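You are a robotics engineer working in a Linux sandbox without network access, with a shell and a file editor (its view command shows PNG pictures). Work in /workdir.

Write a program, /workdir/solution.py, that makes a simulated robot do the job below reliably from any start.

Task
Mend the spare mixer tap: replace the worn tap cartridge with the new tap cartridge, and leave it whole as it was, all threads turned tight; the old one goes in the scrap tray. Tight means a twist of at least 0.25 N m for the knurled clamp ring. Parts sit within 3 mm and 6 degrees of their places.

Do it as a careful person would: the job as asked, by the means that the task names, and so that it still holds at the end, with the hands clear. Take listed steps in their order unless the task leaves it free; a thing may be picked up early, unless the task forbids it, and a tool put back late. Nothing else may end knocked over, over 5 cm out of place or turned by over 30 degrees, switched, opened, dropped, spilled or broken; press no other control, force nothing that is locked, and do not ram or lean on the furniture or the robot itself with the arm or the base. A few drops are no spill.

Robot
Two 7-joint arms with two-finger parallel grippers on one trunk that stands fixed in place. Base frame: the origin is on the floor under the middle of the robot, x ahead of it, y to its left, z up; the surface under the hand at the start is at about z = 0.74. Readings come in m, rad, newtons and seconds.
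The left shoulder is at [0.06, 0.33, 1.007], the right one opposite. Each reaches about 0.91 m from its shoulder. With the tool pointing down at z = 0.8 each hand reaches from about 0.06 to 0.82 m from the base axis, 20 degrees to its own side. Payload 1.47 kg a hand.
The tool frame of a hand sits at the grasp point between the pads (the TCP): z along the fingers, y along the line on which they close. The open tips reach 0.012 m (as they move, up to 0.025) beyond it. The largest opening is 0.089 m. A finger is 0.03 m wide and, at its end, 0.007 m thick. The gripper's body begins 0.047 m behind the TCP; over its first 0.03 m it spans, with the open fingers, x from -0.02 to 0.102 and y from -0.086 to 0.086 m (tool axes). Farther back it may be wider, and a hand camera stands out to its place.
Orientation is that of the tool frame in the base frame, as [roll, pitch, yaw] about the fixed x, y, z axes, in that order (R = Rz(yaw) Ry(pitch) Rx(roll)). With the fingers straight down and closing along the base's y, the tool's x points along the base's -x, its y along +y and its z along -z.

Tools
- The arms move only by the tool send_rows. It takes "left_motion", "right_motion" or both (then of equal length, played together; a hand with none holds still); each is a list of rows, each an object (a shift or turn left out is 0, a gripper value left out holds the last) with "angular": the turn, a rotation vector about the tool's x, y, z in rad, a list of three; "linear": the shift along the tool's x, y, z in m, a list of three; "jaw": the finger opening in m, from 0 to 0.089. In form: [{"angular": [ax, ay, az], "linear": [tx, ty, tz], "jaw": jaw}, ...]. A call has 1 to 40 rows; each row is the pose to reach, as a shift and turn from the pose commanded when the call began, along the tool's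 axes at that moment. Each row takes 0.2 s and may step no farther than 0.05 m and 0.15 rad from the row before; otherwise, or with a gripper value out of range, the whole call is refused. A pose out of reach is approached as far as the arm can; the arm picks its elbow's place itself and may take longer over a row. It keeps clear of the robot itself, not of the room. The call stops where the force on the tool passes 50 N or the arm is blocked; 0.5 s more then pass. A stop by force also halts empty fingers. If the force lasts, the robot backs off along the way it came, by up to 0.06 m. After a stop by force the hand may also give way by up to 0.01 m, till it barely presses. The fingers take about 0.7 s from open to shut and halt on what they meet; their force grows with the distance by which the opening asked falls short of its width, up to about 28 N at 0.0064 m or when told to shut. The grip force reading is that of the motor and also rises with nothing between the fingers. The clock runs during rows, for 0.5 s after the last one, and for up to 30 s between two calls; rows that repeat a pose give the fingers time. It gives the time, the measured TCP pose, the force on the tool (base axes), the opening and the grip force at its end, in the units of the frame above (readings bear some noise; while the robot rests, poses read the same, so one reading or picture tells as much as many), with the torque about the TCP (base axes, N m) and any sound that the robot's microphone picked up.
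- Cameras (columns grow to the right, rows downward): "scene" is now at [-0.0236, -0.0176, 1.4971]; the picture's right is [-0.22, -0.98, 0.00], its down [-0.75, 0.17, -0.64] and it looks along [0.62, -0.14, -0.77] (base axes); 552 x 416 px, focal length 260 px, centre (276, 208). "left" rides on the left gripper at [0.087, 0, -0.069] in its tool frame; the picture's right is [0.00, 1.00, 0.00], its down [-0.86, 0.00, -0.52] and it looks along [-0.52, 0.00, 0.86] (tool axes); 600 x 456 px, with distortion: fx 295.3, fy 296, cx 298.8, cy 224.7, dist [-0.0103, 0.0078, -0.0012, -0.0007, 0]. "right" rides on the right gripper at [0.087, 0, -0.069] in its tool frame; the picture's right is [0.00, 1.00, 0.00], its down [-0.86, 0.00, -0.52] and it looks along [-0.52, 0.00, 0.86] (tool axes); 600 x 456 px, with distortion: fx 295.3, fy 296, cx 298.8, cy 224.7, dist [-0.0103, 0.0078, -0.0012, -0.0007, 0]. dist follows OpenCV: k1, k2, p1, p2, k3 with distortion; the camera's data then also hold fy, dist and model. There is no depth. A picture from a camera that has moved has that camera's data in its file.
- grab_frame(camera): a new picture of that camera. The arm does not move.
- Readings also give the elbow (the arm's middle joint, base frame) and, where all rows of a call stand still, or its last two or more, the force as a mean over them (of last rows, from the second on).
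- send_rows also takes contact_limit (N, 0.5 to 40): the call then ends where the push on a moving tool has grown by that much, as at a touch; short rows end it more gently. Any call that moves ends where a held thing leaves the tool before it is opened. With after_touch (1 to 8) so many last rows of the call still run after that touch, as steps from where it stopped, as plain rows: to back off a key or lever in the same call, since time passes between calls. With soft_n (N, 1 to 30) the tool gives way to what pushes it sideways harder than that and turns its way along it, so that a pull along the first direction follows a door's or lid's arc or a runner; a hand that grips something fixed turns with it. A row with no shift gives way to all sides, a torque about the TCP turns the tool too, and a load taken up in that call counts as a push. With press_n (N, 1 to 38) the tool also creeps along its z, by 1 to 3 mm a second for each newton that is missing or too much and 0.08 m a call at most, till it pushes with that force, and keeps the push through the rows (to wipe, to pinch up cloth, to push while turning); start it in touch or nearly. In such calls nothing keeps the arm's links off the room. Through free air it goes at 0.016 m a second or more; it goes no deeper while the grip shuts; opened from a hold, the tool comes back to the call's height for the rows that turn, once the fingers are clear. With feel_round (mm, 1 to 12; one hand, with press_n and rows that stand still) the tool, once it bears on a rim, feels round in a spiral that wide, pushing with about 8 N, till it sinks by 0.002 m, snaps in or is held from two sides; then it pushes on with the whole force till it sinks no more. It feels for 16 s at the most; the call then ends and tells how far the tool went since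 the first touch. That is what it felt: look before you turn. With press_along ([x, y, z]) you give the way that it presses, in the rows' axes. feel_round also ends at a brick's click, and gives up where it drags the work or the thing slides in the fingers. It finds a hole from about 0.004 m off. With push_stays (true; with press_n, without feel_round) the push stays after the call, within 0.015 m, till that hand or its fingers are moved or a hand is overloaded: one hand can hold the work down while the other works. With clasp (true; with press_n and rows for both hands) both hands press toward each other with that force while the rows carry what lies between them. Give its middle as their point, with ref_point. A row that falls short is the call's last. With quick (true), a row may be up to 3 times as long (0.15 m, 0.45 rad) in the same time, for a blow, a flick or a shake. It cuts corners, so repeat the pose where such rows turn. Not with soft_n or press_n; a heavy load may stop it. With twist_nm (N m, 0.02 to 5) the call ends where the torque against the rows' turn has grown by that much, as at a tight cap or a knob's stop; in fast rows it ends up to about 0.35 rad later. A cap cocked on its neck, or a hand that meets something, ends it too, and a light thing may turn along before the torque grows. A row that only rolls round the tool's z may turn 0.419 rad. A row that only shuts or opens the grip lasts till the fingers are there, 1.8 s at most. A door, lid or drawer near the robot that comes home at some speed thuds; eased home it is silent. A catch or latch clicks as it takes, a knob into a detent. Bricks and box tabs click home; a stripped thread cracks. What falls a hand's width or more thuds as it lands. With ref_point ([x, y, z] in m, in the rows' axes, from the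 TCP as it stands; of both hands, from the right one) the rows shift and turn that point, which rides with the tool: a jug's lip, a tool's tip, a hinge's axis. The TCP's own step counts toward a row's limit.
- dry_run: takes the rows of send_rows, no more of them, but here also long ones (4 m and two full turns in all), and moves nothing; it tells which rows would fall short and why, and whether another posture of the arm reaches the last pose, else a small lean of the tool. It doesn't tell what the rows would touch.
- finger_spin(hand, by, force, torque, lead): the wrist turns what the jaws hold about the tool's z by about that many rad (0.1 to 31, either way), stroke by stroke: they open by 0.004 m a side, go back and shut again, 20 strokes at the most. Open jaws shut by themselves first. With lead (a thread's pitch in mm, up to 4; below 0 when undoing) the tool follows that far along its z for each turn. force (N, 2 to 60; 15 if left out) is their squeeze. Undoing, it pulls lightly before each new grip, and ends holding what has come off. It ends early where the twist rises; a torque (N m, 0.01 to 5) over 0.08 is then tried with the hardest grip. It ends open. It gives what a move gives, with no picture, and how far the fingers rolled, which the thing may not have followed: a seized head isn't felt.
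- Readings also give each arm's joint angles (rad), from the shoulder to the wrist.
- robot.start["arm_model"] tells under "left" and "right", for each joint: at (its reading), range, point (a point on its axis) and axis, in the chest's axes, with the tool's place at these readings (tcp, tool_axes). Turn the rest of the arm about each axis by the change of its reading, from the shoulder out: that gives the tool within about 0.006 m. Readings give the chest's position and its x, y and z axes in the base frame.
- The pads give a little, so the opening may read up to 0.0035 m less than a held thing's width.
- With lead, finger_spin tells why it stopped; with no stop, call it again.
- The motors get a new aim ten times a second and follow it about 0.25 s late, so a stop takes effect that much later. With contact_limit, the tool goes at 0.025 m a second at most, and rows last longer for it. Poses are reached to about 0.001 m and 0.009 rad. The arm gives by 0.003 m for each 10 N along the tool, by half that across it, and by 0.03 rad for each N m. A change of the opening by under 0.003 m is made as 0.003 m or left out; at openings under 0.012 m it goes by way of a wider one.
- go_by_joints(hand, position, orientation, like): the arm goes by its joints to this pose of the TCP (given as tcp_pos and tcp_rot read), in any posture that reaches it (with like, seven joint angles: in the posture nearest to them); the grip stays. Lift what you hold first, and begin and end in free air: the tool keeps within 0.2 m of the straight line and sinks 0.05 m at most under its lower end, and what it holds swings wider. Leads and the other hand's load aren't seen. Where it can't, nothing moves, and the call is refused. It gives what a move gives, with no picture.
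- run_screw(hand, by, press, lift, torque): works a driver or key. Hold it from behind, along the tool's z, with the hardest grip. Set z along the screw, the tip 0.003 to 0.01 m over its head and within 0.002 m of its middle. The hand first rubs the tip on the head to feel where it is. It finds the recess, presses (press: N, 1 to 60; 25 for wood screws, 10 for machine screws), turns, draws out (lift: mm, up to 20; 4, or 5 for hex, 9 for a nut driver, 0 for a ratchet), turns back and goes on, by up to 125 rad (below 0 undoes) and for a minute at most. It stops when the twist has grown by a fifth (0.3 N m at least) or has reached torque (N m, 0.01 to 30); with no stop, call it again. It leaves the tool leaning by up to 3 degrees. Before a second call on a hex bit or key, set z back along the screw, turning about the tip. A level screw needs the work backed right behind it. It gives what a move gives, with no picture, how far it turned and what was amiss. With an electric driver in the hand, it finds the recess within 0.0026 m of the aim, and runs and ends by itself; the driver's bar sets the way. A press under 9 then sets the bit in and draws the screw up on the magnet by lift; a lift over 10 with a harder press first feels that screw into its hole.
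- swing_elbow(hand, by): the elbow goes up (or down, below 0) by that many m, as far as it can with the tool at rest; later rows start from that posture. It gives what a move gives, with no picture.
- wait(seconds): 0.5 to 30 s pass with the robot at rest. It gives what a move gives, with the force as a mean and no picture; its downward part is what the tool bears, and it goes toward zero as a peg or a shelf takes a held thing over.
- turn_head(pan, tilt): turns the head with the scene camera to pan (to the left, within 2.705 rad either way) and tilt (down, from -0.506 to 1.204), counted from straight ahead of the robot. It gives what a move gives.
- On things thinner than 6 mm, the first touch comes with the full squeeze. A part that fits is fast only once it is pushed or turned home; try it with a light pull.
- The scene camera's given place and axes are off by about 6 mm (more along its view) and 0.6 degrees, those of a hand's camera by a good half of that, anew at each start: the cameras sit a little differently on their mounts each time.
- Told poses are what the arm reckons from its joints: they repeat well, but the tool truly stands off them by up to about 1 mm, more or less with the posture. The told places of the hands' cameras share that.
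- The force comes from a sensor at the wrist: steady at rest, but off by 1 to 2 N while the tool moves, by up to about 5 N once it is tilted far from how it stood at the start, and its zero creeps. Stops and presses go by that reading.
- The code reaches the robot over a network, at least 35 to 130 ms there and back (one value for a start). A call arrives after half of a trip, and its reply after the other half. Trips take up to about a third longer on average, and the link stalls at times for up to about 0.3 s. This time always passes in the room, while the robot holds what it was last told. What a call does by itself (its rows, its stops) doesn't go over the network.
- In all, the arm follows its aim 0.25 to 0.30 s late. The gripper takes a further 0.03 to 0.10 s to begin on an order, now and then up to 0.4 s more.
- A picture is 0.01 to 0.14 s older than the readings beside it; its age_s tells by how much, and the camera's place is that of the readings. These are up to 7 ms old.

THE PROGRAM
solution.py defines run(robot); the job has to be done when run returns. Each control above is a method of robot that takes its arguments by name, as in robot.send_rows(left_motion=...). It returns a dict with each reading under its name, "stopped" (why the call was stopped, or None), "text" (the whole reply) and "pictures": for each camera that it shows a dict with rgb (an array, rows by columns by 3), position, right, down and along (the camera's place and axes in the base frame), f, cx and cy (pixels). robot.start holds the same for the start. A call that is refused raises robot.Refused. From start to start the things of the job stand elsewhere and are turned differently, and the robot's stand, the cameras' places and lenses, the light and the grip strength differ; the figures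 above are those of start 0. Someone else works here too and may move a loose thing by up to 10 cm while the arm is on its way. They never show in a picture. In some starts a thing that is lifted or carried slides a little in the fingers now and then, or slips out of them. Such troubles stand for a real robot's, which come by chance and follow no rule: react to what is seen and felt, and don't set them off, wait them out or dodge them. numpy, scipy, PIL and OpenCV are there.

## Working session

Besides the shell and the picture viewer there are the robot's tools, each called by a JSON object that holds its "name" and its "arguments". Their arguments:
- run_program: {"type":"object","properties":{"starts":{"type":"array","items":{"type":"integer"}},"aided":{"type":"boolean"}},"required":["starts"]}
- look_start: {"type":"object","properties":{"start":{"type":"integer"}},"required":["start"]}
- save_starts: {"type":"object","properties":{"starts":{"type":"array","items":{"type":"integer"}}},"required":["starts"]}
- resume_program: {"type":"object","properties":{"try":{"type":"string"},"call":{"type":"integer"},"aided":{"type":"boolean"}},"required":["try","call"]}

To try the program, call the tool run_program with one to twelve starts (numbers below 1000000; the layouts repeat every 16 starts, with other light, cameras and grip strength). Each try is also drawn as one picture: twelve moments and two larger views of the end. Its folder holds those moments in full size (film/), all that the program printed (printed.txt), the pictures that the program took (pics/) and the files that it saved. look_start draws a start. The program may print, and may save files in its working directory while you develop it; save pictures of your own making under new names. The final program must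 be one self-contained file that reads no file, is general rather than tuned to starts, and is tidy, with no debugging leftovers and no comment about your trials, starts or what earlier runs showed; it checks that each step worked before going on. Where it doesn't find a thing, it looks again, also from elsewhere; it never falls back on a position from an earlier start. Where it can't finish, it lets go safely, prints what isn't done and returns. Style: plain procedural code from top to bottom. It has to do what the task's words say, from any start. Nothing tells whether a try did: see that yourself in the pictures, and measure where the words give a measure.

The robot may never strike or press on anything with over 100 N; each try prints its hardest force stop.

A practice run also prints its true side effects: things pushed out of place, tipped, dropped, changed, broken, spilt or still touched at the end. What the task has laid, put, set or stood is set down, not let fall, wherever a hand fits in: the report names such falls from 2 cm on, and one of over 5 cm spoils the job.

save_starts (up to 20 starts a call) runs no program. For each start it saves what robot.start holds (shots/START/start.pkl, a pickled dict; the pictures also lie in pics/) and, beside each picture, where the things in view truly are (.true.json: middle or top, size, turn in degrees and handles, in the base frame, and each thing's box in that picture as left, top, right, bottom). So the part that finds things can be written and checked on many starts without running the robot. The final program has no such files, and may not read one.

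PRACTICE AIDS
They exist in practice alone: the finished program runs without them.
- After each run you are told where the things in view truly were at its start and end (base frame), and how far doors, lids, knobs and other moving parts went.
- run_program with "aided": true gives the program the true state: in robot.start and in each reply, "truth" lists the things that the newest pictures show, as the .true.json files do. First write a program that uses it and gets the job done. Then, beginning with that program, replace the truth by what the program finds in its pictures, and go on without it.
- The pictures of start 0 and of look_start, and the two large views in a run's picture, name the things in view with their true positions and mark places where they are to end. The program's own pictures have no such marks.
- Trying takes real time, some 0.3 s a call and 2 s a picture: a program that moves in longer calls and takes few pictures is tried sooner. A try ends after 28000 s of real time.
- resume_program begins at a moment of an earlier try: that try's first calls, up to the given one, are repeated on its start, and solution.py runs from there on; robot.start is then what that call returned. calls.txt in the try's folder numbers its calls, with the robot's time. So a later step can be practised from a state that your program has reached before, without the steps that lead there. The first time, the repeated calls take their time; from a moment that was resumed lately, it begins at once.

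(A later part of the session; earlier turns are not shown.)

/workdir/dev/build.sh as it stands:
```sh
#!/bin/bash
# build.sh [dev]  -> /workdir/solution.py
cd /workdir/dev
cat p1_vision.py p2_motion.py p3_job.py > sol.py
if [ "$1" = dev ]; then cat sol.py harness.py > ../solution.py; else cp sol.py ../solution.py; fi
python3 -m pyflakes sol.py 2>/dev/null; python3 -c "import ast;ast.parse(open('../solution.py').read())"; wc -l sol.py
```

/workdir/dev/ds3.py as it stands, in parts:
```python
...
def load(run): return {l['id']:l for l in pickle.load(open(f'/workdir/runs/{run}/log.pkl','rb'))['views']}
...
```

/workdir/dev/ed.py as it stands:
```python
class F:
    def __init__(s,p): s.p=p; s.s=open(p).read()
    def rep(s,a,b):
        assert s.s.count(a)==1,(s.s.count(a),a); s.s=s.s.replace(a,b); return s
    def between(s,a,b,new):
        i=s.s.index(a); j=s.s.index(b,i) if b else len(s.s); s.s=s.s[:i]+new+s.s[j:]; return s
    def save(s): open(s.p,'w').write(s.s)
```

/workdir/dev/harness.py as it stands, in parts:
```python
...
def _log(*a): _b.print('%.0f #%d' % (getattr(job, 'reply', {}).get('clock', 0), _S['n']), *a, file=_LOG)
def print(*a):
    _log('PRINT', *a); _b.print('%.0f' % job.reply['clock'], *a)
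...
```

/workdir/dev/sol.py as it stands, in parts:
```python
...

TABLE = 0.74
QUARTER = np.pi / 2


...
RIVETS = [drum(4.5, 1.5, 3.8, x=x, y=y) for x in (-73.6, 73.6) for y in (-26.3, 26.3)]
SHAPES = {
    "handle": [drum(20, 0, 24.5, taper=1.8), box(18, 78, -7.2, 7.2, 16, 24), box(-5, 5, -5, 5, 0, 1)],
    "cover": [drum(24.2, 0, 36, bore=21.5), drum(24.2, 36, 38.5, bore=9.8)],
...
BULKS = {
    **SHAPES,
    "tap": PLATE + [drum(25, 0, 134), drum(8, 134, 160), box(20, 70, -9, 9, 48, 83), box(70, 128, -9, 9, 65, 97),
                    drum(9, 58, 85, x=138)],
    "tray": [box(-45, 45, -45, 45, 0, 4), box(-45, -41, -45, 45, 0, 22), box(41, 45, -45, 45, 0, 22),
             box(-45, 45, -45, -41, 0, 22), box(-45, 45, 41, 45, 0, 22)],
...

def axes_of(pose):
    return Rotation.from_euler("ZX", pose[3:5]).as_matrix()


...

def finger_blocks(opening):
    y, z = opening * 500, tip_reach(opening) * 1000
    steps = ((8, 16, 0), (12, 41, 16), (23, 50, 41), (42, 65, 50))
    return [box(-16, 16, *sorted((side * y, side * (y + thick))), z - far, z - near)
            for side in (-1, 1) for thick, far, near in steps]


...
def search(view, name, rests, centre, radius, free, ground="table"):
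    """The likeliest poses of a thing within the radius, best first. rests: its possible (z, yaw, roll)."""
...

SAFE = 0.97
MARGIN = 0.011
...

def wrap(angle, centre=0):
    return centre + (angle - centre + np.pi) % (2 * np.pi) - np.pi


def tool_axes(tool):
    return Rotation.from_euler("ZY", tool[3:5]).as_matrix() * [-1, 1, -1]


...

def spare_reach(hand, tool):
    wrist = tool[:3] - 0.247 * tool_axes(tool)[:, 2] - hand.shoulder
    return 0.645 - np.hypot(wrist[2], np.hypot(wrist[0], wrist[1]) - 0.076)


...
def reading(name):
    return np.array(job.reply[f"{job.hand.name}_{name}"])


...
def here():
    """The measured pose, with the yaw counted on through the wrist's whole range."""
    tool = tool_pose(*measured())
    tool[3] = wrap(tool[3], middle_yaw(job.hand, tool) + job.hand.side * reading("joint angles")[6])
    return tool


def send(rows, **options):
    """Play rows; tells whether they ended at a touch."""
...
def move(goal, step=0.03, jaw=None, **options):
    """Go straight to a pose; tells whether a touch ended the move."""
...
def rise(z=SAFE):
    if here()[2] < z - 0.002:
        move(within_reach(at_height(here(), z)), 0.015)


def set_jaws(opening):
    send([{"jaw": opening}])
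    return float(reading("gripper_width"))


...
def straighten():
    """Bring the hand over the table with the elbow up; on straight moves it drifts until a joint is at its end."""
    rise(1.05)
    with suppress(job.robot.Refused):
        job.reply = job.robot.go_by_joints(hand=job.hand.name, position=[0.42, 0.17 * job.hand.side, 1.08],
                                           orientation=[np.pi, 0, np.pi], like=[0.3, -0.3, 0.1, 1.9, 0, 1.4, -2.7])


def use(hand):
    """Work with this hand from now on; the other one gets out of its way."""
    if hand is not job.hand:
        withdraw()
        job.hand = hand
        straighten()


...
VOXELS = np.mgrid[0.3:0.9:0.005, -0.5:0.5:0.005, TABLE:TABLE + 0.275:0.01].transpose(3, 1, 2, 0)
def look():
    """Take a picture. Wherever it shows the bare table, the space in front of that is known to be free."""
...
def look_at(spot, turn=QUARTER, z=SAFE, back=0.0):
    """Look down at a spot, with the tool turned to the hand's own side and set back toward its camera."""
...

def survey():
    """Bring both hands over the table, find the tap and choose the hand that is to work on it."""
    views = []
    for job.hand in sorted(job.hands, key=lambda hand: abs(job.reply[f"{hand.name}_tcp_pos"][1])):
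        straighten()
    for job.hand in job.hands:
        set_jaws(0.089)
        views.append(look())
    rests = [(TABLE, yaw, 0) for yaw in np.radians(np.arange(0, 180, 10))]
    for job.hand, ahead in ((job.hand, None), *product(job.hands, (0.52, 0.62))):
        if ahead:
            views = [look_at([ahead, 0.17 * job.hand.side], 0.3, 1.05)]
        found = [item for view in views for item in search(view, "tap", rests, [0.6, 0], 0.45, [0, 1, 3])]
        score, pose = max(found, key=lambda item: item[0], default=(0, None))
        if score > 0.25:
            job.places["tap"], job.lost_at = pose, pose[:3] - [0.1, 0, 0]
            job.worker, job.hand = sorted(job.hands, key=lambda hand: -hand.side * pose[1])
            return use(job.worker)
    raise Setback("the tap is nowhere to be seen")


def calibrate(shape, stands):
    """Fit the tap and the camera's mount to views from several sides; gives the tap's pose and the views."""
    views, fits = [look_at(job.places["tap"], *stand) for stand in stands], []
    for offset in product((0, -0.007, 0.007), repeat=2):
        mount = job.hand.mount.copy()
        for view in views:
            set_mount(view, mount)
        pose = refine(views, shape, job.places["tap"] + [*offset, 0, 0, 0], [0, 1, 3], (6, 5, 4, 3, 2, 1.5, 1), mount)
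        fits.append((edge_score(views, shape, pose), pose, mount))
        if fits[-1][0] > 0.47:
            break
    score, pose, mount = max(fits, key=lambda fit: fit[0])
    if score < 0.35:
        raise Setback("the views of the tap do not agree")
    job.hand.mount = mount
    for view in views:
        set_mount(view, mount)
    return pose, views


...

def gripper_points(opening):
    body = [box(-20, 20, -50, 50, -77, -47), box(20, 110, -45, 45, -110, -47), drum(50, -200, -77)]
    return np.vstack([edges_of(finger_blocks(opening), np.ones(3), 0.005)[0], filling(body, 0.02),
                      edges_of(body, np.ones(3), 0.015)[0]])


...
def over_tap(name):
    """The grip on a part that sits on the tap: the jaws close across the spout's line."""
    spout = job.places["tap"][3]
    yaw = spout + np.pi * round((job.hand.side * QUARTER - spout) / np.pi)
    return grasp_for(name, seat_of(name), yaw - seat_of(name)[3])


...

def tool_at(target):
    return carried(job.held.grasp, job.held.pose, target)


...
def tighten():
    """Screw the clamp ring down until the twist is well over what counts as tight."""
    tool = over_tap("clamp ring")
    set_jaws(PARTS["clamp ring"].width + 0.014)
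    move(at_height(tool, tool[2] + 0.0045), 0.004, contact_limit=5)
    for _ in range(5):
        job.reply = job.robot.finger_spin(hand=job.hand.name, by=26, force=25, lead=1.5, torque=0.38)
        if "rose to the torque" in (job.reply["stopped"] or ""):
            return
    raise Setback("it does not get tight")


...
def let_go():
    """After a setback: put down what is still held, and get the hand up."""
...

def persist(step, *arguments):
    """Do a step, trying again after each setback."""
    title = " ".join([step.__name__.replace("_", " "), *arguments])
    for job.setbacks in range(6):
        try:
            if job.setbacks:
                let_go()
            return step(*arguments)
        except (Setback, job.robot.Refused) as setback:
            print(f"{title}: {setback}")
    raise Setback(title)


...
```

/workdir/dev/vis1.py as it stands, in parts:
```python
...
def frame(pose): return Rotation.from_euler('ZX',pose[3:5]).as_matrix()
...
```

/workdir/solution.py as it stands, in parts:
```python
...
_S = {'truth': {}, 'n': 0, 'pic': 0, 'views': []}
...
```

```bash
cd /workdir/dev; mkdir -p bak9; cp p1_vision.py p2_motion.py p3_job.py bak9/; cat > edit10.py <<'EOF'
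from ed import F
f=F('p1_vision.py')
f.rep('''TABLE = 0.74
QUARTER = np.pi / 2
''','''TABLE = 0.74  # height of the table
SAFE = 0.97  # a height at which the TCP passes over everything
MARGIN = 0.011  # how much wider than a part the jaws open to reach round it
TWIST = 0.38  # N m for the clamp ring, well over the 0.25 that count as tight
QUARTER = np.pi / 2

# What is known as the job goes on; begin() fills it in.
job = SimpleNamespace()


class Setback(Exception):
    """A step went wrong in a way that another try may mend."""
''')
f.rep('''SHAPES = {
    "handle"''','''
# SHAPES are fitted to the pictures; BULKS are what the hand has to keep clear of.
SHAPES = {
    "handle"''')
f.rep('''def axes_of(pose):''','''def wrap(angle, centre=0):
    return centre + (angle - centre + np.pi) % (2 * np.pi) - np.pi


def axes_of(pose):''')
f.rep('''def finger_blocks(opening):
''','''def finger_blocks(opening):
    """The two fingers as solids in the tool's frame."""
''')
f.save()

f=F('p2_motion.py')
f.between('SAFE = 0.97','def tool_axes','')
f.rep('''def spare_reach(hand, tool):
''','''def spare_reach(hand, tool):
    """How much farther from the shoulder the wrist could go."""
''')
f.between('def survey():','def calibrate','''def survey():
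    """Bring both hands over the table, find the tap and choose the hand that is to work on it."""
    for hand in sorted(job.hands, key=lambda hand: abs(job.reply[f"{hand.name}_tcp_pos"][1])):
        job.hand = hand
        straighten()
    views = []
    for hand in job.hands:
        job.hand = hand
        set_jaws(0.089)
        views.append(look())
    rests = [(TABLE, yaw, 0) for yaw in np.radians(np.arange(0, 180, 10))]
    for hand, ahead in ((None, None), *product(job.hands, (0.52, 0.62))):
        if hand:
            job.hand = hand
            views = [look_at([ahead, 0.17 * hand.side], 0.3, 1.05)]
        found = [item for view in views for item in search(view, "tap", rests, [0.6, 0], 0.45, [0, 1, 3])]
        score, pose = max(found, key=lambda item: item[0], default=(0, None))
        if score > 0.25:
            job.places["tap"], job.lost_at = pose, pose[:3] - [0.1, 0, 0]
            job.worker, job.hand = sorted(job.hands, key=lambda hand: -hand.side * pose[1])
            return use(job.worker)
    raise Setback("the tap is nowhere to be seen")


''')
f.rep('''def gripper_points(opening):
''','''def gripper_points(opening):
    """Points of the fingers, the gripper's body and its camera, in the tool's frame."""
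''')
f.save()

f=F('p3_job.py')
f.rep('lead=1.5, torque=0.38)','lead=1.5, torque=TWIST)')
f.rep('"""Screw the clamp ring down until the twist is well over what counts as tight."""','"""Screw the clamp ring down until the wrist feels the twist."""')
f.rep('''def tool_at(target):
''','''def tool_at(target):
    """The tool's pose that brings the held part to the target."""
''')
f.between('def persist(step',None,'''def title(step, *arguments):
    return " ".join([step.__name__.replace("_", " "), *arguments])


def persist(step, *arguments):
    """Do a step, trying again after a setback, a refused call or a fit that breaks down; tells whether it is done."""
    for setbacks in range(6):
        job.setbacks = setbacks
        try:
            if setbacks:
                let_go()
            step(*arguments)
            return True
        except (Setback, job.robot.Refused, ValueError, cv2.error) as setback:
            print(f"{title(step, *arguments)}: {setback}")
    return False


def begin(robot):
    chest, chest_axes = np.array(robot.start["chest position"]), np.array(robot.start["chest axes"])
    job.robot, job.reply = robot, robot.start
    job.hands = [SimpleNamespace(name=name, side=side, mount=np.zeros(6),
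                                 shoulder=chest + robot.start["arm_model"][name]["point"][0] @ chest_axes)
                 for name, side in (("left", 1), ("right", -1))]
    job.hand = job.hands[0]  # the hand that moves
    job.worker = None  # the hand that works on the tap
    job.held = None  # the part in the moving hand, and how it lies there
    job.places = {}  # the poses of the tap and of the loose things
    job.lost_at = None  # where to look first for a thing that has no known pose
    job.free = np.zeros(VOXELS.shape[:-1], bool)  # the space that pictures have shown to be empty
    job.first_felt = {}  # how far off its expected height each top was before the tap came apart
    job.failed_grasps = []  # the grips tried in vain on the part that is being picked up


def run(robot):
    begin(robot)
    steps = [(survey,), (measure_tap,), (locate, "tray"), (locate, "new cartridge"),
             (take_off, "handle"), (measure_axis,), (take_off, "cover"), (take_off, "stop ring"),
             (take_off, "clamp ring"), (take_off, "washer"), (take_off, "worn cartridge"), (throw_out,),
             (put_on, "new cartridge"), (put_on, "washer"), (put_on, "clamp ring"), (put_on, "stop ring"),
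             (put_on, "cover"), (put_on, "handle"), (throw_out,)]
    while steps and persist(*steps[0]):
        steps.pop(0)
    persist(let_go)
    persist(withdraw)
    if steps:
        print("Not done:", ", ".join(title(*step) for step in steps))
    else:
        print("The tap is mended.")
''')
f.save()
EOF
python3 edit10.py && ./build.sh dev; awk 'length>120' sol.py; grep -n -B3 -A6 "def tool_axes" sol.py; grep -l crack ../runs/*/log.txt; grep -h "rose to the torque" ../runs/029*/log.txt | cut -c1-250
```

```text
1209 sol.py
384-# ---------------------------------------------------------------- moving
385-# The pose of a tool is [x, y, z, yaw, tilt]: at yaw 0 its camera is on the robot's side, and a tilt raises it.
386-
387:def tool_axes(tool):
388-    return Rotation.from_euler("ZY", tool[3:5]).as_matrix() * [-1, 1, -1]
389-
390-
391-def tool_pose(position, axes):
392-    return np.r_[position, np.arctan2(-axes[0, 1], axes[1, 1]), np.arctan2(axes[2, 0], -axes[2, 2])]
393-
664 #269    >> fingers rolled: 1.449 | stopped: the twist at the wrist rose to the torque asked for
692 #304    >> fingers rolled: 19.024 | stopped: the twist at the wrist rose to the torque asked for
660 #271    >> fingers rolled: 2.321 | stopped: the twist at the wrist rose to the torque asked for
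621 #285    >> fingers rolled: 18.815 | stopped: the twist at the wrist rose to the torque asked for
597 #275    >> fingers rolled: 19.286 | stopped: the twist at the wrist rose to the torque asked for
670 #277    >> fingers rolled: 1.501 | stopped: the twist at the wrist rose to the torque asked for
```

```bash
cd /workdir/dev; grep -n "rose to the torque" ../runs/029_start56/log.txt | cut -c1-80; grep "#27[0-6] " ../runs/029_start56/log.txt | grep -v search | cut -c1-170; python3 - <<'EOF'
import pickle
P=pickle.load(open('/workdir/runs/029_start56/log.pkl','rb'))
print([(v['id'],v['call']) for v in P['views'] if 255<v['call']<290])
EOF
cat > hook_tq.py <<'EOF'

def _tq():
    set_jaws(0.055); tool = over_tap("clamp ring"); move(np.r_[here()[:3], tool[3], 0], 0.004); set_jaws(0)
    job.reply = job.robot.wait(seconds=1); m0 = reading("moment")[2]; y0 = here()[3]
    for d, n in ((1, 7), (-1, 22)):
        for i in range(n):
            send([{"angular": [0, 0, d * 0.006]}] * 3)
            _log('TQ', d, 'turn deg %.2f' % np.degrees(here()[3] - y0), 'moment %.3f' % (reading("moment")[2] - m0))
            if d > 0 and abs(reading("moment")[2] - m0) > 0.33: break
    set_jaws(0.06); rise()
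EOF
```

```text
314:597 #275    >> fingers rolled: 19.286 | stopped: the twist at the wrist rose
592 #270         move [600.1 -80.1 883.2 -90 -0] 4  off [0.3 0.2 0.3 -0 -0] F [0.3, -0.4, -0.9] w 0.0412
594 #271         move [600.1 -80.1 861.2 -90 -0] 3 touch off [0.6 0.2 9.8 -0 0] F [1.2, 0.0, 0.3] w 0.0412
594 #271  touch_down [600.1 -80.1 871.2 -90 -0] -> -0.0002  
597 #274         move [600.1 -80.3 871.3 -90 0] 5  off [0.5 0.3 -0.7 0 0] F [0.4, -0.3, 0.1] w 0.0548
597 #275    >> fingers rolled: 19.286 | stopped: the twist at the wrist rose to the torque asked for
671 #275  tighten -> None  
673 #276         move [600.4 -79.3 960.0 -240 -0]   off [-0.6 -0.1 0.6 -0 0] F [0.3, -0.1, 0.0] w 0.062
[(37, 257), (38, 261), (39, 265), (40, 285), (41, 289)]
```

```bash
cd /workdir/dev; ./build.sh dev; cat hook_tq.py >> ../solution.py; python3 mkresume.py 029_start56 39 '_tq()'
```

```text
1209 sol.py
call 265
```

{"name": "resume_program", "arguments": {"try": "029_start56", "call": 275, "aided": true}}

```text
start 56: the program ran to its end; ended at 720 s after 35 calls; force stops 0; side effects: none; picture: runs/037_start56/film.png
truly, at the start (base frame, m): new tap cartridge middle [0.402, 0.035, 0.777], turned -103.0 degrees; tap handle middle [0.6, -0.11, 0.887], turned -90.0 degrees; tap cover middle [0.6, -0.08, 0.854], turned -90.0 degrees; tap scrap top [0.467, -0.068, 0.744], turned -53.0 degrees; swivel spout middle [0.472, 0.31, 0.815], turned -90.0 degrees; valve knob middle [0.48, 0.165, 0.751], turned -90.0 degrees; sediment cartridge middle [0.565, 0.165, 0.78], turned -90.0 degrees; carbon cartridge middle [0.52, 0.235, 0.78], turned -90.0 degrees; scrap tray middle [0.467, -0.068, 0.751], turned -53.0 degrees; mineral cartridge middle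 [0.61, 0.235, 0.78], turned -90.0 degrees
truly, at the end (base frame, m): new tap cartridge middle [0.599, -0.08, 0.856], turned -90.0 degrees; heat stop ring middle [0.425, -0.185, 0.743], turned -90.0 degrees; tap handle middle [0.5, -0.215, 0.753], turned -90.0 degrees; knurled clamp ring middle [0.6, -0.08, 0.851], turned -71.0 degrees; tap cover middle [0.484, 0.085, 0.759], turned -90.0 degrees; worn tap cartridge middle [0.466, -0.068, 0.781], turned -90.0 degrees; tap scrap top [0.467, -0.068, 0.744], turned -53.0 degrees; tap leaflet middle [0.805, -0.044, 0.873], turned -94.0 degrees; scrap tray middle [0.467, -0.068, 0.751], turned -53.0 degrees; sediment cartridge middle [0.565, 0.165, 0.78], turned -90.0 degrees; valve knob middle [0.48, 0.165, 0.751], turned -90.0 degrees; swivel spout middle [0.472, 0.31, 0.815], turned -90.0 degrees; mineral cartridge middle [0.61, 0.235, 0.78], turned -90.0 degrees; carbon cartridge middle [0.52, 0.235, 0.78], turned -90.0 degrees; housing seal middle [0.495, 0.375, 0.758], turned -90.0 degrees; housing seal middle [0.495, 0.46, 0.758], turned -90.0 degrees
```

```bash
cd /workdir; r=$(ls -d runs/*_start56 | tail -1); grep -v "search \|calibrate" $r/log.txt | cut -c1-150 | head -50
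```

```text
677 #2         move [600.3 -79.5 867.0 -90 0]   off [-0.2 0.1 -0.2 -0 0] F [0.4, 0.0, 0.3] w 0.0548
681 #5 TQ 1 turn deg 0.00 moment 0.090
683 #6 TQ 1 turn deg -0.29 moment 0.220
684 #7 TQ 1 turn deg -0.69 moment 0.280
685 #8 TQ 1 turn deg -0.97 moment 0.250
686 #9 TQ 1 turn deg -1.38 moment 0.210
688 #10 TQ 1 turn deg -1.95 moment 0.180
689 #11 TQ 1 turn deg -2.01 moment -0.030
691 #12 TQ -1 turn deg -2.12 moment 0.060
692 #13 TQ -1 turn deg -1.89 moment -0.070
693 #14 TQ -1 turn deg -1.72 moment -0.120
694 #15 TQ -1 turn deg -1.38 moment -0.160
695 #16 TQ -1 turn deg -0.80 moment -0.130
697 #17 TQ -1 turn deg -0.63 moment -0.080
698 #18 TQ -1 turn deg -0.40 moment -0.150
699 #19 TQ -1 turn deg -0.11 moment -0.160
701 #20 TQ -1 turn deg 0.69 moment -0.140
702 #21 TQ -1 turn deg 0.80 moment 0.100
703 #22 TQ -1 turn deg 0.97 moment -0.070
705 #23 TQ -1 turn deg 1.20 moment -0.170
706 #24 TQ -1 turn deg 2.01 moment -0.200
707 #25 TQ -1 turn deg 2.18 moment 0.010
708 #26 TQ -1 turn deg 2.41 moment -0.040
709 #27 TQ -1 turn deg 2.69 moment -0.150
711 #28 TQ -1 turn deg 2.98 moment -0.120
712 #29 TQ -1 turn deg 3.32 moment -0.140
713 #30 TQ -1 turn deg 4.13 moment -0.070
714 #31 TQ -1 turn deg 4.30 moment -0.040
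716 #32 TQ -1 turn deg 4.53 moment -0.150
717 #33 TQ -1 turn deg 4.81 moment 0.020
720 #35         move [600.7 -79.5 970.0 -85 0]   off [-0.7 0.8 0.4 0 0] F [0.4, 0.3, -0.1] w 0.06
```

```bash
cd /workdir/dev; cat > hook_tq.py <<'EOF'

def _yaw():
    look(); t = _S['truth'].get('clamp ring'); _log('RING', t and (t['centre'], t['yaw'], t['foot_top_z']))
def _turn(by, nm):
    tool = over_tap("clamp ring"); set_jaws(0.055); move(tool, 0.004); set_jaws(0)
    job.reply = job.robot.wait(seconds=1); m0 = reading("moment")[2]; y0 = here()[3]; g = reading("grip_force")
    send([{"angular": [0, 0, by * k / 30]} for k in range(1, 31)], twist_nm=nm)
    _log('TQ', by, nm, 'turn deg %.2f' % np.degrees(here()[3] - y0), 'moment %.3f' % (reading("moment")[2] - m0), g, job.reply['stopped'])
    set_jaws(0.07); _yaw()
def _tq():
    set_jaws(0.07); _yaw()
    for by, nm in ((0.3, 0.25), (0.3, 0.3), (-0.3, 0.25), (-0.3, 0.25), (0.3, 0.35), (0.3, 0.5), (-0.3, 0.3), (-0.3, 0.5)):
        _turn(by, nm)
    rise()
EOF
./build.sh dev; cat hook_tq.py >> ../solution.py; python3 mkresume.py 029_start56 39 '_tq()'
```

```text
1209 sol.py
call 265
```

{"name": "resume_program", "arguments": {"try": "029_start56", "call": 275, "aided": true}}

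```text
start 56: the program ran to its end; ended at 759 s after 59 calls; force stops 0; side effects: none; picture: runs/038_start56/film.png
truly, at the start (base frame, m): new tap cartridge middle [0.402, 0.035, 0.777], turned -103.0 degrees; tap handle middle [0.6, -0.11, 0.887], turned -90.0 degrees; tap cover middle [0.6, -0.08, 0.854], turned -90.0 degrees; tap scrap top [0.467, -0.068, 0.744], turned -53.0 degrees; swivel spout middle [0.472, 0.31, 0.815], turned -90.0 degrees; valve knob middle [0.48, 0.165, 0.751], turned -90.0 degrees; sediment cartridge middle [0.565, 0.165, 0.78], turned -90.0 degrees; carbon cartridge middle [0.52, 0.235, 0.78], turned -90.0 degrees; scrap tray middle [0.467, -0.068, 0.751], turned -53.0 degrees; mineral cartridge middle [0.61, 0.235, 0.78], turned -90.0 degrees
truly, at the end (base frame, m): new tap cartridge middle [0.599, -0.08, 0.856], turned -90.0 degrees; heat stop ring middle [0.425, -0.185, 0.743], turned -90.0 degrees; tap handle middle [0.5, -0.215, 0.753], turned -90.0 degrees; knurled clamp ring middle [0.6, -0.08, 0.851], turned -74.0 degrees; tap cover middle [0.484, 0.085, 0.759], turned -90.0 degrees; worn tap cartridge middle [0.466, -0.068, 0.781], turned -90.0 degrees; tap scrap top [0.467, -0.068, 0.744], turned -53.0 degrees; tap leaflet middle [0.805, -0.044, 0.873], turned -94.0 degrees; scrap tray middle [0.467, -0.068, 0.751], turned -53.0 degrees; sediment cartridge middle [0.565, 0.165, 0.78], turned -90.0 degrees; valve knob middle [0.48, 0.165, 0.751], turned -90.0 degrees; swivel spout middle [0.472, 0.31, 0.815], turned -90.0 degrees; mineral cartridge middle [0.61, 0.235, 0.78], turned -90.0 degrees; carbon cartridge middle [0.52, 0.235, 0.78], turned -90.0 degrees; housing seal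 middle [0.495, 0.375, 0.758], turned -90.0 degrees; housing seal middle [0.495, 0.46, 0.758], turned -90.0 degrees
```

```bash
cd /workdir; r=$(ls -d runs/*_start56 | tail -1); grep "TQ\|RING\|Error\|heard" $r/log.txt | cut -c1-200 | head -50
```

```text
672 #2 RING ([0.6, -0.08, 0.851], -75.0, [0.839, 0.863])
683 #7 TQ 0.3 0.25 turn deg -0.63 moment 0.000 27.4 stopped in row 3 (right hand): the torque grew by the amount asked; the commanded pose is now the measured one
684 #9 RING ([0.6, -0.08, 0.851], -75.0, [0.839, 0.863])
693 #14 TQ 0.3 0.3 turn deg -7.10 moment -0.120 27.3 stopped in row 15 (right hand): the torque grew by the amount asked; the commanded pose is now the measured one
695 #16 RING ([0.6, -0.08, 0.851], -75.0, [0.839, 0.863])
701 #21 TQ -0.3 0.25 turn deg 0.17 moment -0.130 27.7 stopped in row 3 (right hand): the torque grew by the amount asked; the commanded pose is now the measured one
702 #23 RING ([0.6, -0.08, 0.851], -75.0, [0.839, 0.863])
708 #28 TQ -0.3 0.25 turn deg 0.23 moment 0.070 28.3 stopped in row 3 (right hand): the torque grew by the amount asked; the commanded pose is now the measured one
709 #30 RING ([0.6, -0.08, 0.851], -75.0, [0.839, 0.863])
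719 #35 TQ 0.3 0.35 turn deg -7.51 moment -0.240 27.5 stopped in row 16 (right hand): the torque grew by the amount asked; the commanded pose is now the measured one
720 #37 RING ([0.6, -0.08, 0.851], -75.0, [0.839, 0.863])
732 #42 TQ 0.3 0.5 turn deg -10.31 moment -0.100 28.0 stopped in row 21 (right hand): the torque grew by the amount asked; the commanded pose is now the measured one
733 #44 RING ([0.6, -0.08, 0.851], -77.0, [0.839, 0.863])
739 #49 TQ -0.3 0.3 turn deg 0.69 moment 0.040 28.3 stopped in row 4 (right hand): the torque grew by the amount asked; the commanded pose is now the measured one
740 #51 RING ([0.6, -0.08, 0.851], -77.0, [0.839, 0.863])
756 #56 TQ -0.3 0.5 turn deg 16.50 moment -0.370 27.7 None
757 #58 RING ([0.6, -0.08, 0.851], -74.0, [0.839, 0.863])
```

```bash
cd /workdir/dev; cat >> hook_tq.py <<'EOF'
def _tq():
    set_jaws(0.07); _yaw()
    for nm in (0.25, 0.38, 0.38, 0.45, 0.55, 0.7, 0.9, 1.3):
        tool = over_tap("clamp ring"); set_jaws(0.055); move(tool, 0.004)
        job.reply = job.robot.finger_spin(hand=job.hand.name, by=2, force=25, lead=1.5, torque=nm)
        _log('TQ', nm, job.reply['stopped']); set_jaws(0.07); _yaw()
    rise()
EOF
./build.sh dev; cat hook_tq.py >> ../solution.py; python3 mkresume.py 029_start56 39 '_tq()'; python3 - <<'EOF'
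import pickle,glob
out=[]
for p in sorted(glob.glob('/workdir/runs/02[789]*/log.pkl')):
    P=pickle.load(open(p,'rb'))
    g=[v['r'][v['hand']+'_grip_force'] for v in P['views']]
    out.append((p.split('/')[-2][4:],max(g)))
print(out)
EOF
```

```text
1209 sol.py
call 265
[('start31', 28.5), ('start37', 28.5), ('start39', 28.2), ('start41', 28.3), ('start43', 27.8), ('start44', 28.3), ('start45', 28.0), ('start46', 28.4), ('start11', 28.4), ('start13', 28.1), ('start26', 28.3), ('start28', 28.6), ('start30', 28.4), ('start43', 28.5), ('start47', 28.4), ('start48', 28.1), ('start49', 28.3), ('start50', 0.3), ('start51', 28.0), ('start52', 28.0), ('start50', 28.4), ('start53', 28.5), ('start54', 28.4), ('start55', 28.0), ('start56', 28.2), ('start57', 28.2)]
```

{"name": "resume_program", "arguments": {"try": "029_start56", "call": 275, "aided": true}}

```text
start 56: the program ran to its end; ended at 813 s after 43 calls; force stops 0; side effects: none; picture: runs/039_start56/film.png
truly, at the start (base frame, m): new tap cartridge middle [0.402, 0.035, 0.777], turned -103.0 degrees; tap handle middle [0.6, -0.11, 0.887], turned -90.0 degrees; tap cover middle [0.6, -0.08, 0.854], turned -90.0 degrees; tap scrap top [0.467, -0.068, 0.744], turned -53.0 degrees; swivel spout middle [0.472, 0.31, 0.815], turned -90.0 degrees; valve knob middle [0.48, 0.165, 0.751], turned -90.0 degrees; sediment cartridge middle [0.565, 0.165, 0.78], turned -90.0 degrees; carbon cartridge middle [0.52, 0.235, 0.78], turned -90.0 degrees; scrap tray middle [0.467, -0.068, 0.751], turned -53.0 degrees; mineral cartridge middle [0.61, 0.235, 0.78], turned -90.0 degrees
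truly, at the end (base frame, m): new tap cartridge middle [0.599, -0.08, 0.856], turned -90.0 degrees; heat stop ring middle [0.425, -0.185, 0.743], turned -90.0 degrees; tap handle middle [0.5, -0.215, 0.753], turned -90.0 degrees; knurled clamp ring middle [0.6, -0.08, 0.851], turned -83.0 degrees; tap cover middle [0.484, 0.085, 0.759], turned -90.0 degrees; worn tap cartridge middle [0.466, -0.068, 0.781], turned -90.0 degrees; tap scrap top [0.467, -0.068, 0.744], turned -53.0 degrees; tap leaflet middle [0.805, -0.044, 0.873], turned -94.0 degrees; scrap tray middle [0.467, -0.068, 0.751], turned -53.0 degrees; sediment cartridge middle [0.565, 0.165, 0.78], turned -90.0 degrees; valve knob middle [0.48, 0.165, 0.751], turned -90.0 degrees; swivel spout middle [0.472, 0.31, 0.815], turned -90.0 degrees; mineral cartridge middle [0.61, 0.235, 0.78], turned -90.0 degrees; carbon cartridge middle [0.52, 0.235, 0.78], turned -90.0 degrees; housing seal middle [0.495, 0.375, 0.758], turned -90.0 degrees; housing seal middle [0.495, 0.46, 0.758], turned -90.0 degrees
```

```bash
cd /workdir; r=$(ls -d runs/*_start56 | tail -1); grep "TQ\|RING\|Error\|heard\|rolled" $r/log.txt | cut -c1-200 | head -50
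```

```text
672 #2 RING ([0.6, -0.08, 0.851], -75.0, [0.839, 0.863])
678 #5    >> fingers rolled: 0.017 | stopped: the twist at the wrist rose to the torque asked for
691 #5 TQ 0.25 the twist at the wrist rose to the torque asked for
692 #7 RING ([0.6, -0.08, 0.851], -77.0, [0.839, 0.863])
694 #10    >> fingers rolled: 0.017 | stopped: the twist at the wrist rose to the torque asked for
706 #10 TQ 0.38 the twist at the wrist rose to the torque asked for
708 #12 RING ([0.6, -0.08, 0.851], -78.0, [0.839, 0.863])
710 #15    >> fingers rolled: 2.007
727 #15 TQ 0.38 None
728 #17 RING ([0.6, -0.08, 0.851], -80.0, [0.839, 0.863])
734 #20    >> fingers rolled: 0.017 | stopped: the twist at the wrist rose to the torque asked for
746 #20 TQ 0.45 the twist at the wrist rose to the torque asked for
747 #22 RING ([0.6, -0.08, 0.851], -80.0, [0.839, 0.863])
750 #25    >> fingers rolled: 2.007
766 #25 TQ 0.55 None
767 #27 RING ([0.6, -0.08, 0.851], -81.0, [0.839, 0.863])
773 #30    >> fingers rolled: 2.007
782 #30 TQ 0.7 None
783 #32 RING ([0.6, -0.08, 0.851], -82.0, [0.839, 0.863])
788 #35    >> fingers rolled: 2.007
796 #35 TQ 0.9 None
797 #37 RING ([0.6, -0.08, 0.851], -82.0, [0.839, 0.863])
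802 #40    >> fingers rolled: 2.007
810 #40 TQ 1.3 None
811 #42 RING ([0.6, -0.08, 0.851], -83.0, [0.839, 0.863])
```

```bash
cd /workdir; for d in runs/02[3-9]*; do l=$(grep "fingers rolled" $d/log.txt 2>/dev/null | sed 's/.*fingers rolled: //; s/ | stopped: the twist at the wrist rose to the torque asked for/T/' | cut -c1-60 | tr '\n' ';'); [ -n "$l" ] && echo "$(basename $d) $l"; done
```

```text
027_start31 -0.995;19.076T;
027_start37 -0.995;19.216T;
027_start39 -0.995;19.076T;
027_start41 -0.995;17.802;2.059T;
027_start43 -0.995;
027_start44 -0.995;18.762T;
027_start45 -0.995;19.042T;
027_start46 -0.995;18.85T;
028_start11 -0.995;17.802;1.606T;
028_start13 -0.995;19.111T;
028_start26 -0.995;18.989T;
028_start28 -0.977;18.745T;
028_start30 -0.995;19.007T;
028_start43 -0.977;17.628;1.693T;
028_start47 -0.977;18.815T;
028_start48 -0.995;18.797T;
028_start49 -0.995;17.453;1.484T;
028_start51 -0.995;17.802;1.623T;
028_start52 -0.995;18.762T;
029_start50 -0.995;17.628;1.449T;
029_start53 -0.995;19.024T;
029_start54 -0.995;17.802;2.321T;
029_start55 -0.995;18.815T;
029_start56 -0.995;19.286T;
029_start57 -0.995;17.802;1.501T;
```

```bash
cd /workdir/dev; cat > edit11.py <<'EOF'
from ed import F
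F('p1_vision.py').rep('TWIST = 0.38  # N m for the clamp ring, well over the 0.25 that count as tight','TWISTS = (0.38, 0.38, 0.38, 0.33, 0.30)  # N m asked of the clamp ring, call by call; 0.25 counts as tight').save()
F('p3_job.py').rep('''    for _ in range(5):
        job.reply = job.robot.finger_spin(hand=job.hand.name, by=26, force=25, lead=1.5, torque=TWIST)''','''    for twist in TWISTS:
        job.reply = job.robot.finger_spin(hand=job.hand.name, by=26, force=25, lead=1.5, torque=twist)''').save()
EOF
python3 edit11.py && ./build.sh dev; awk 'length>120' sol.py
```

```text
1209 sol.py
```

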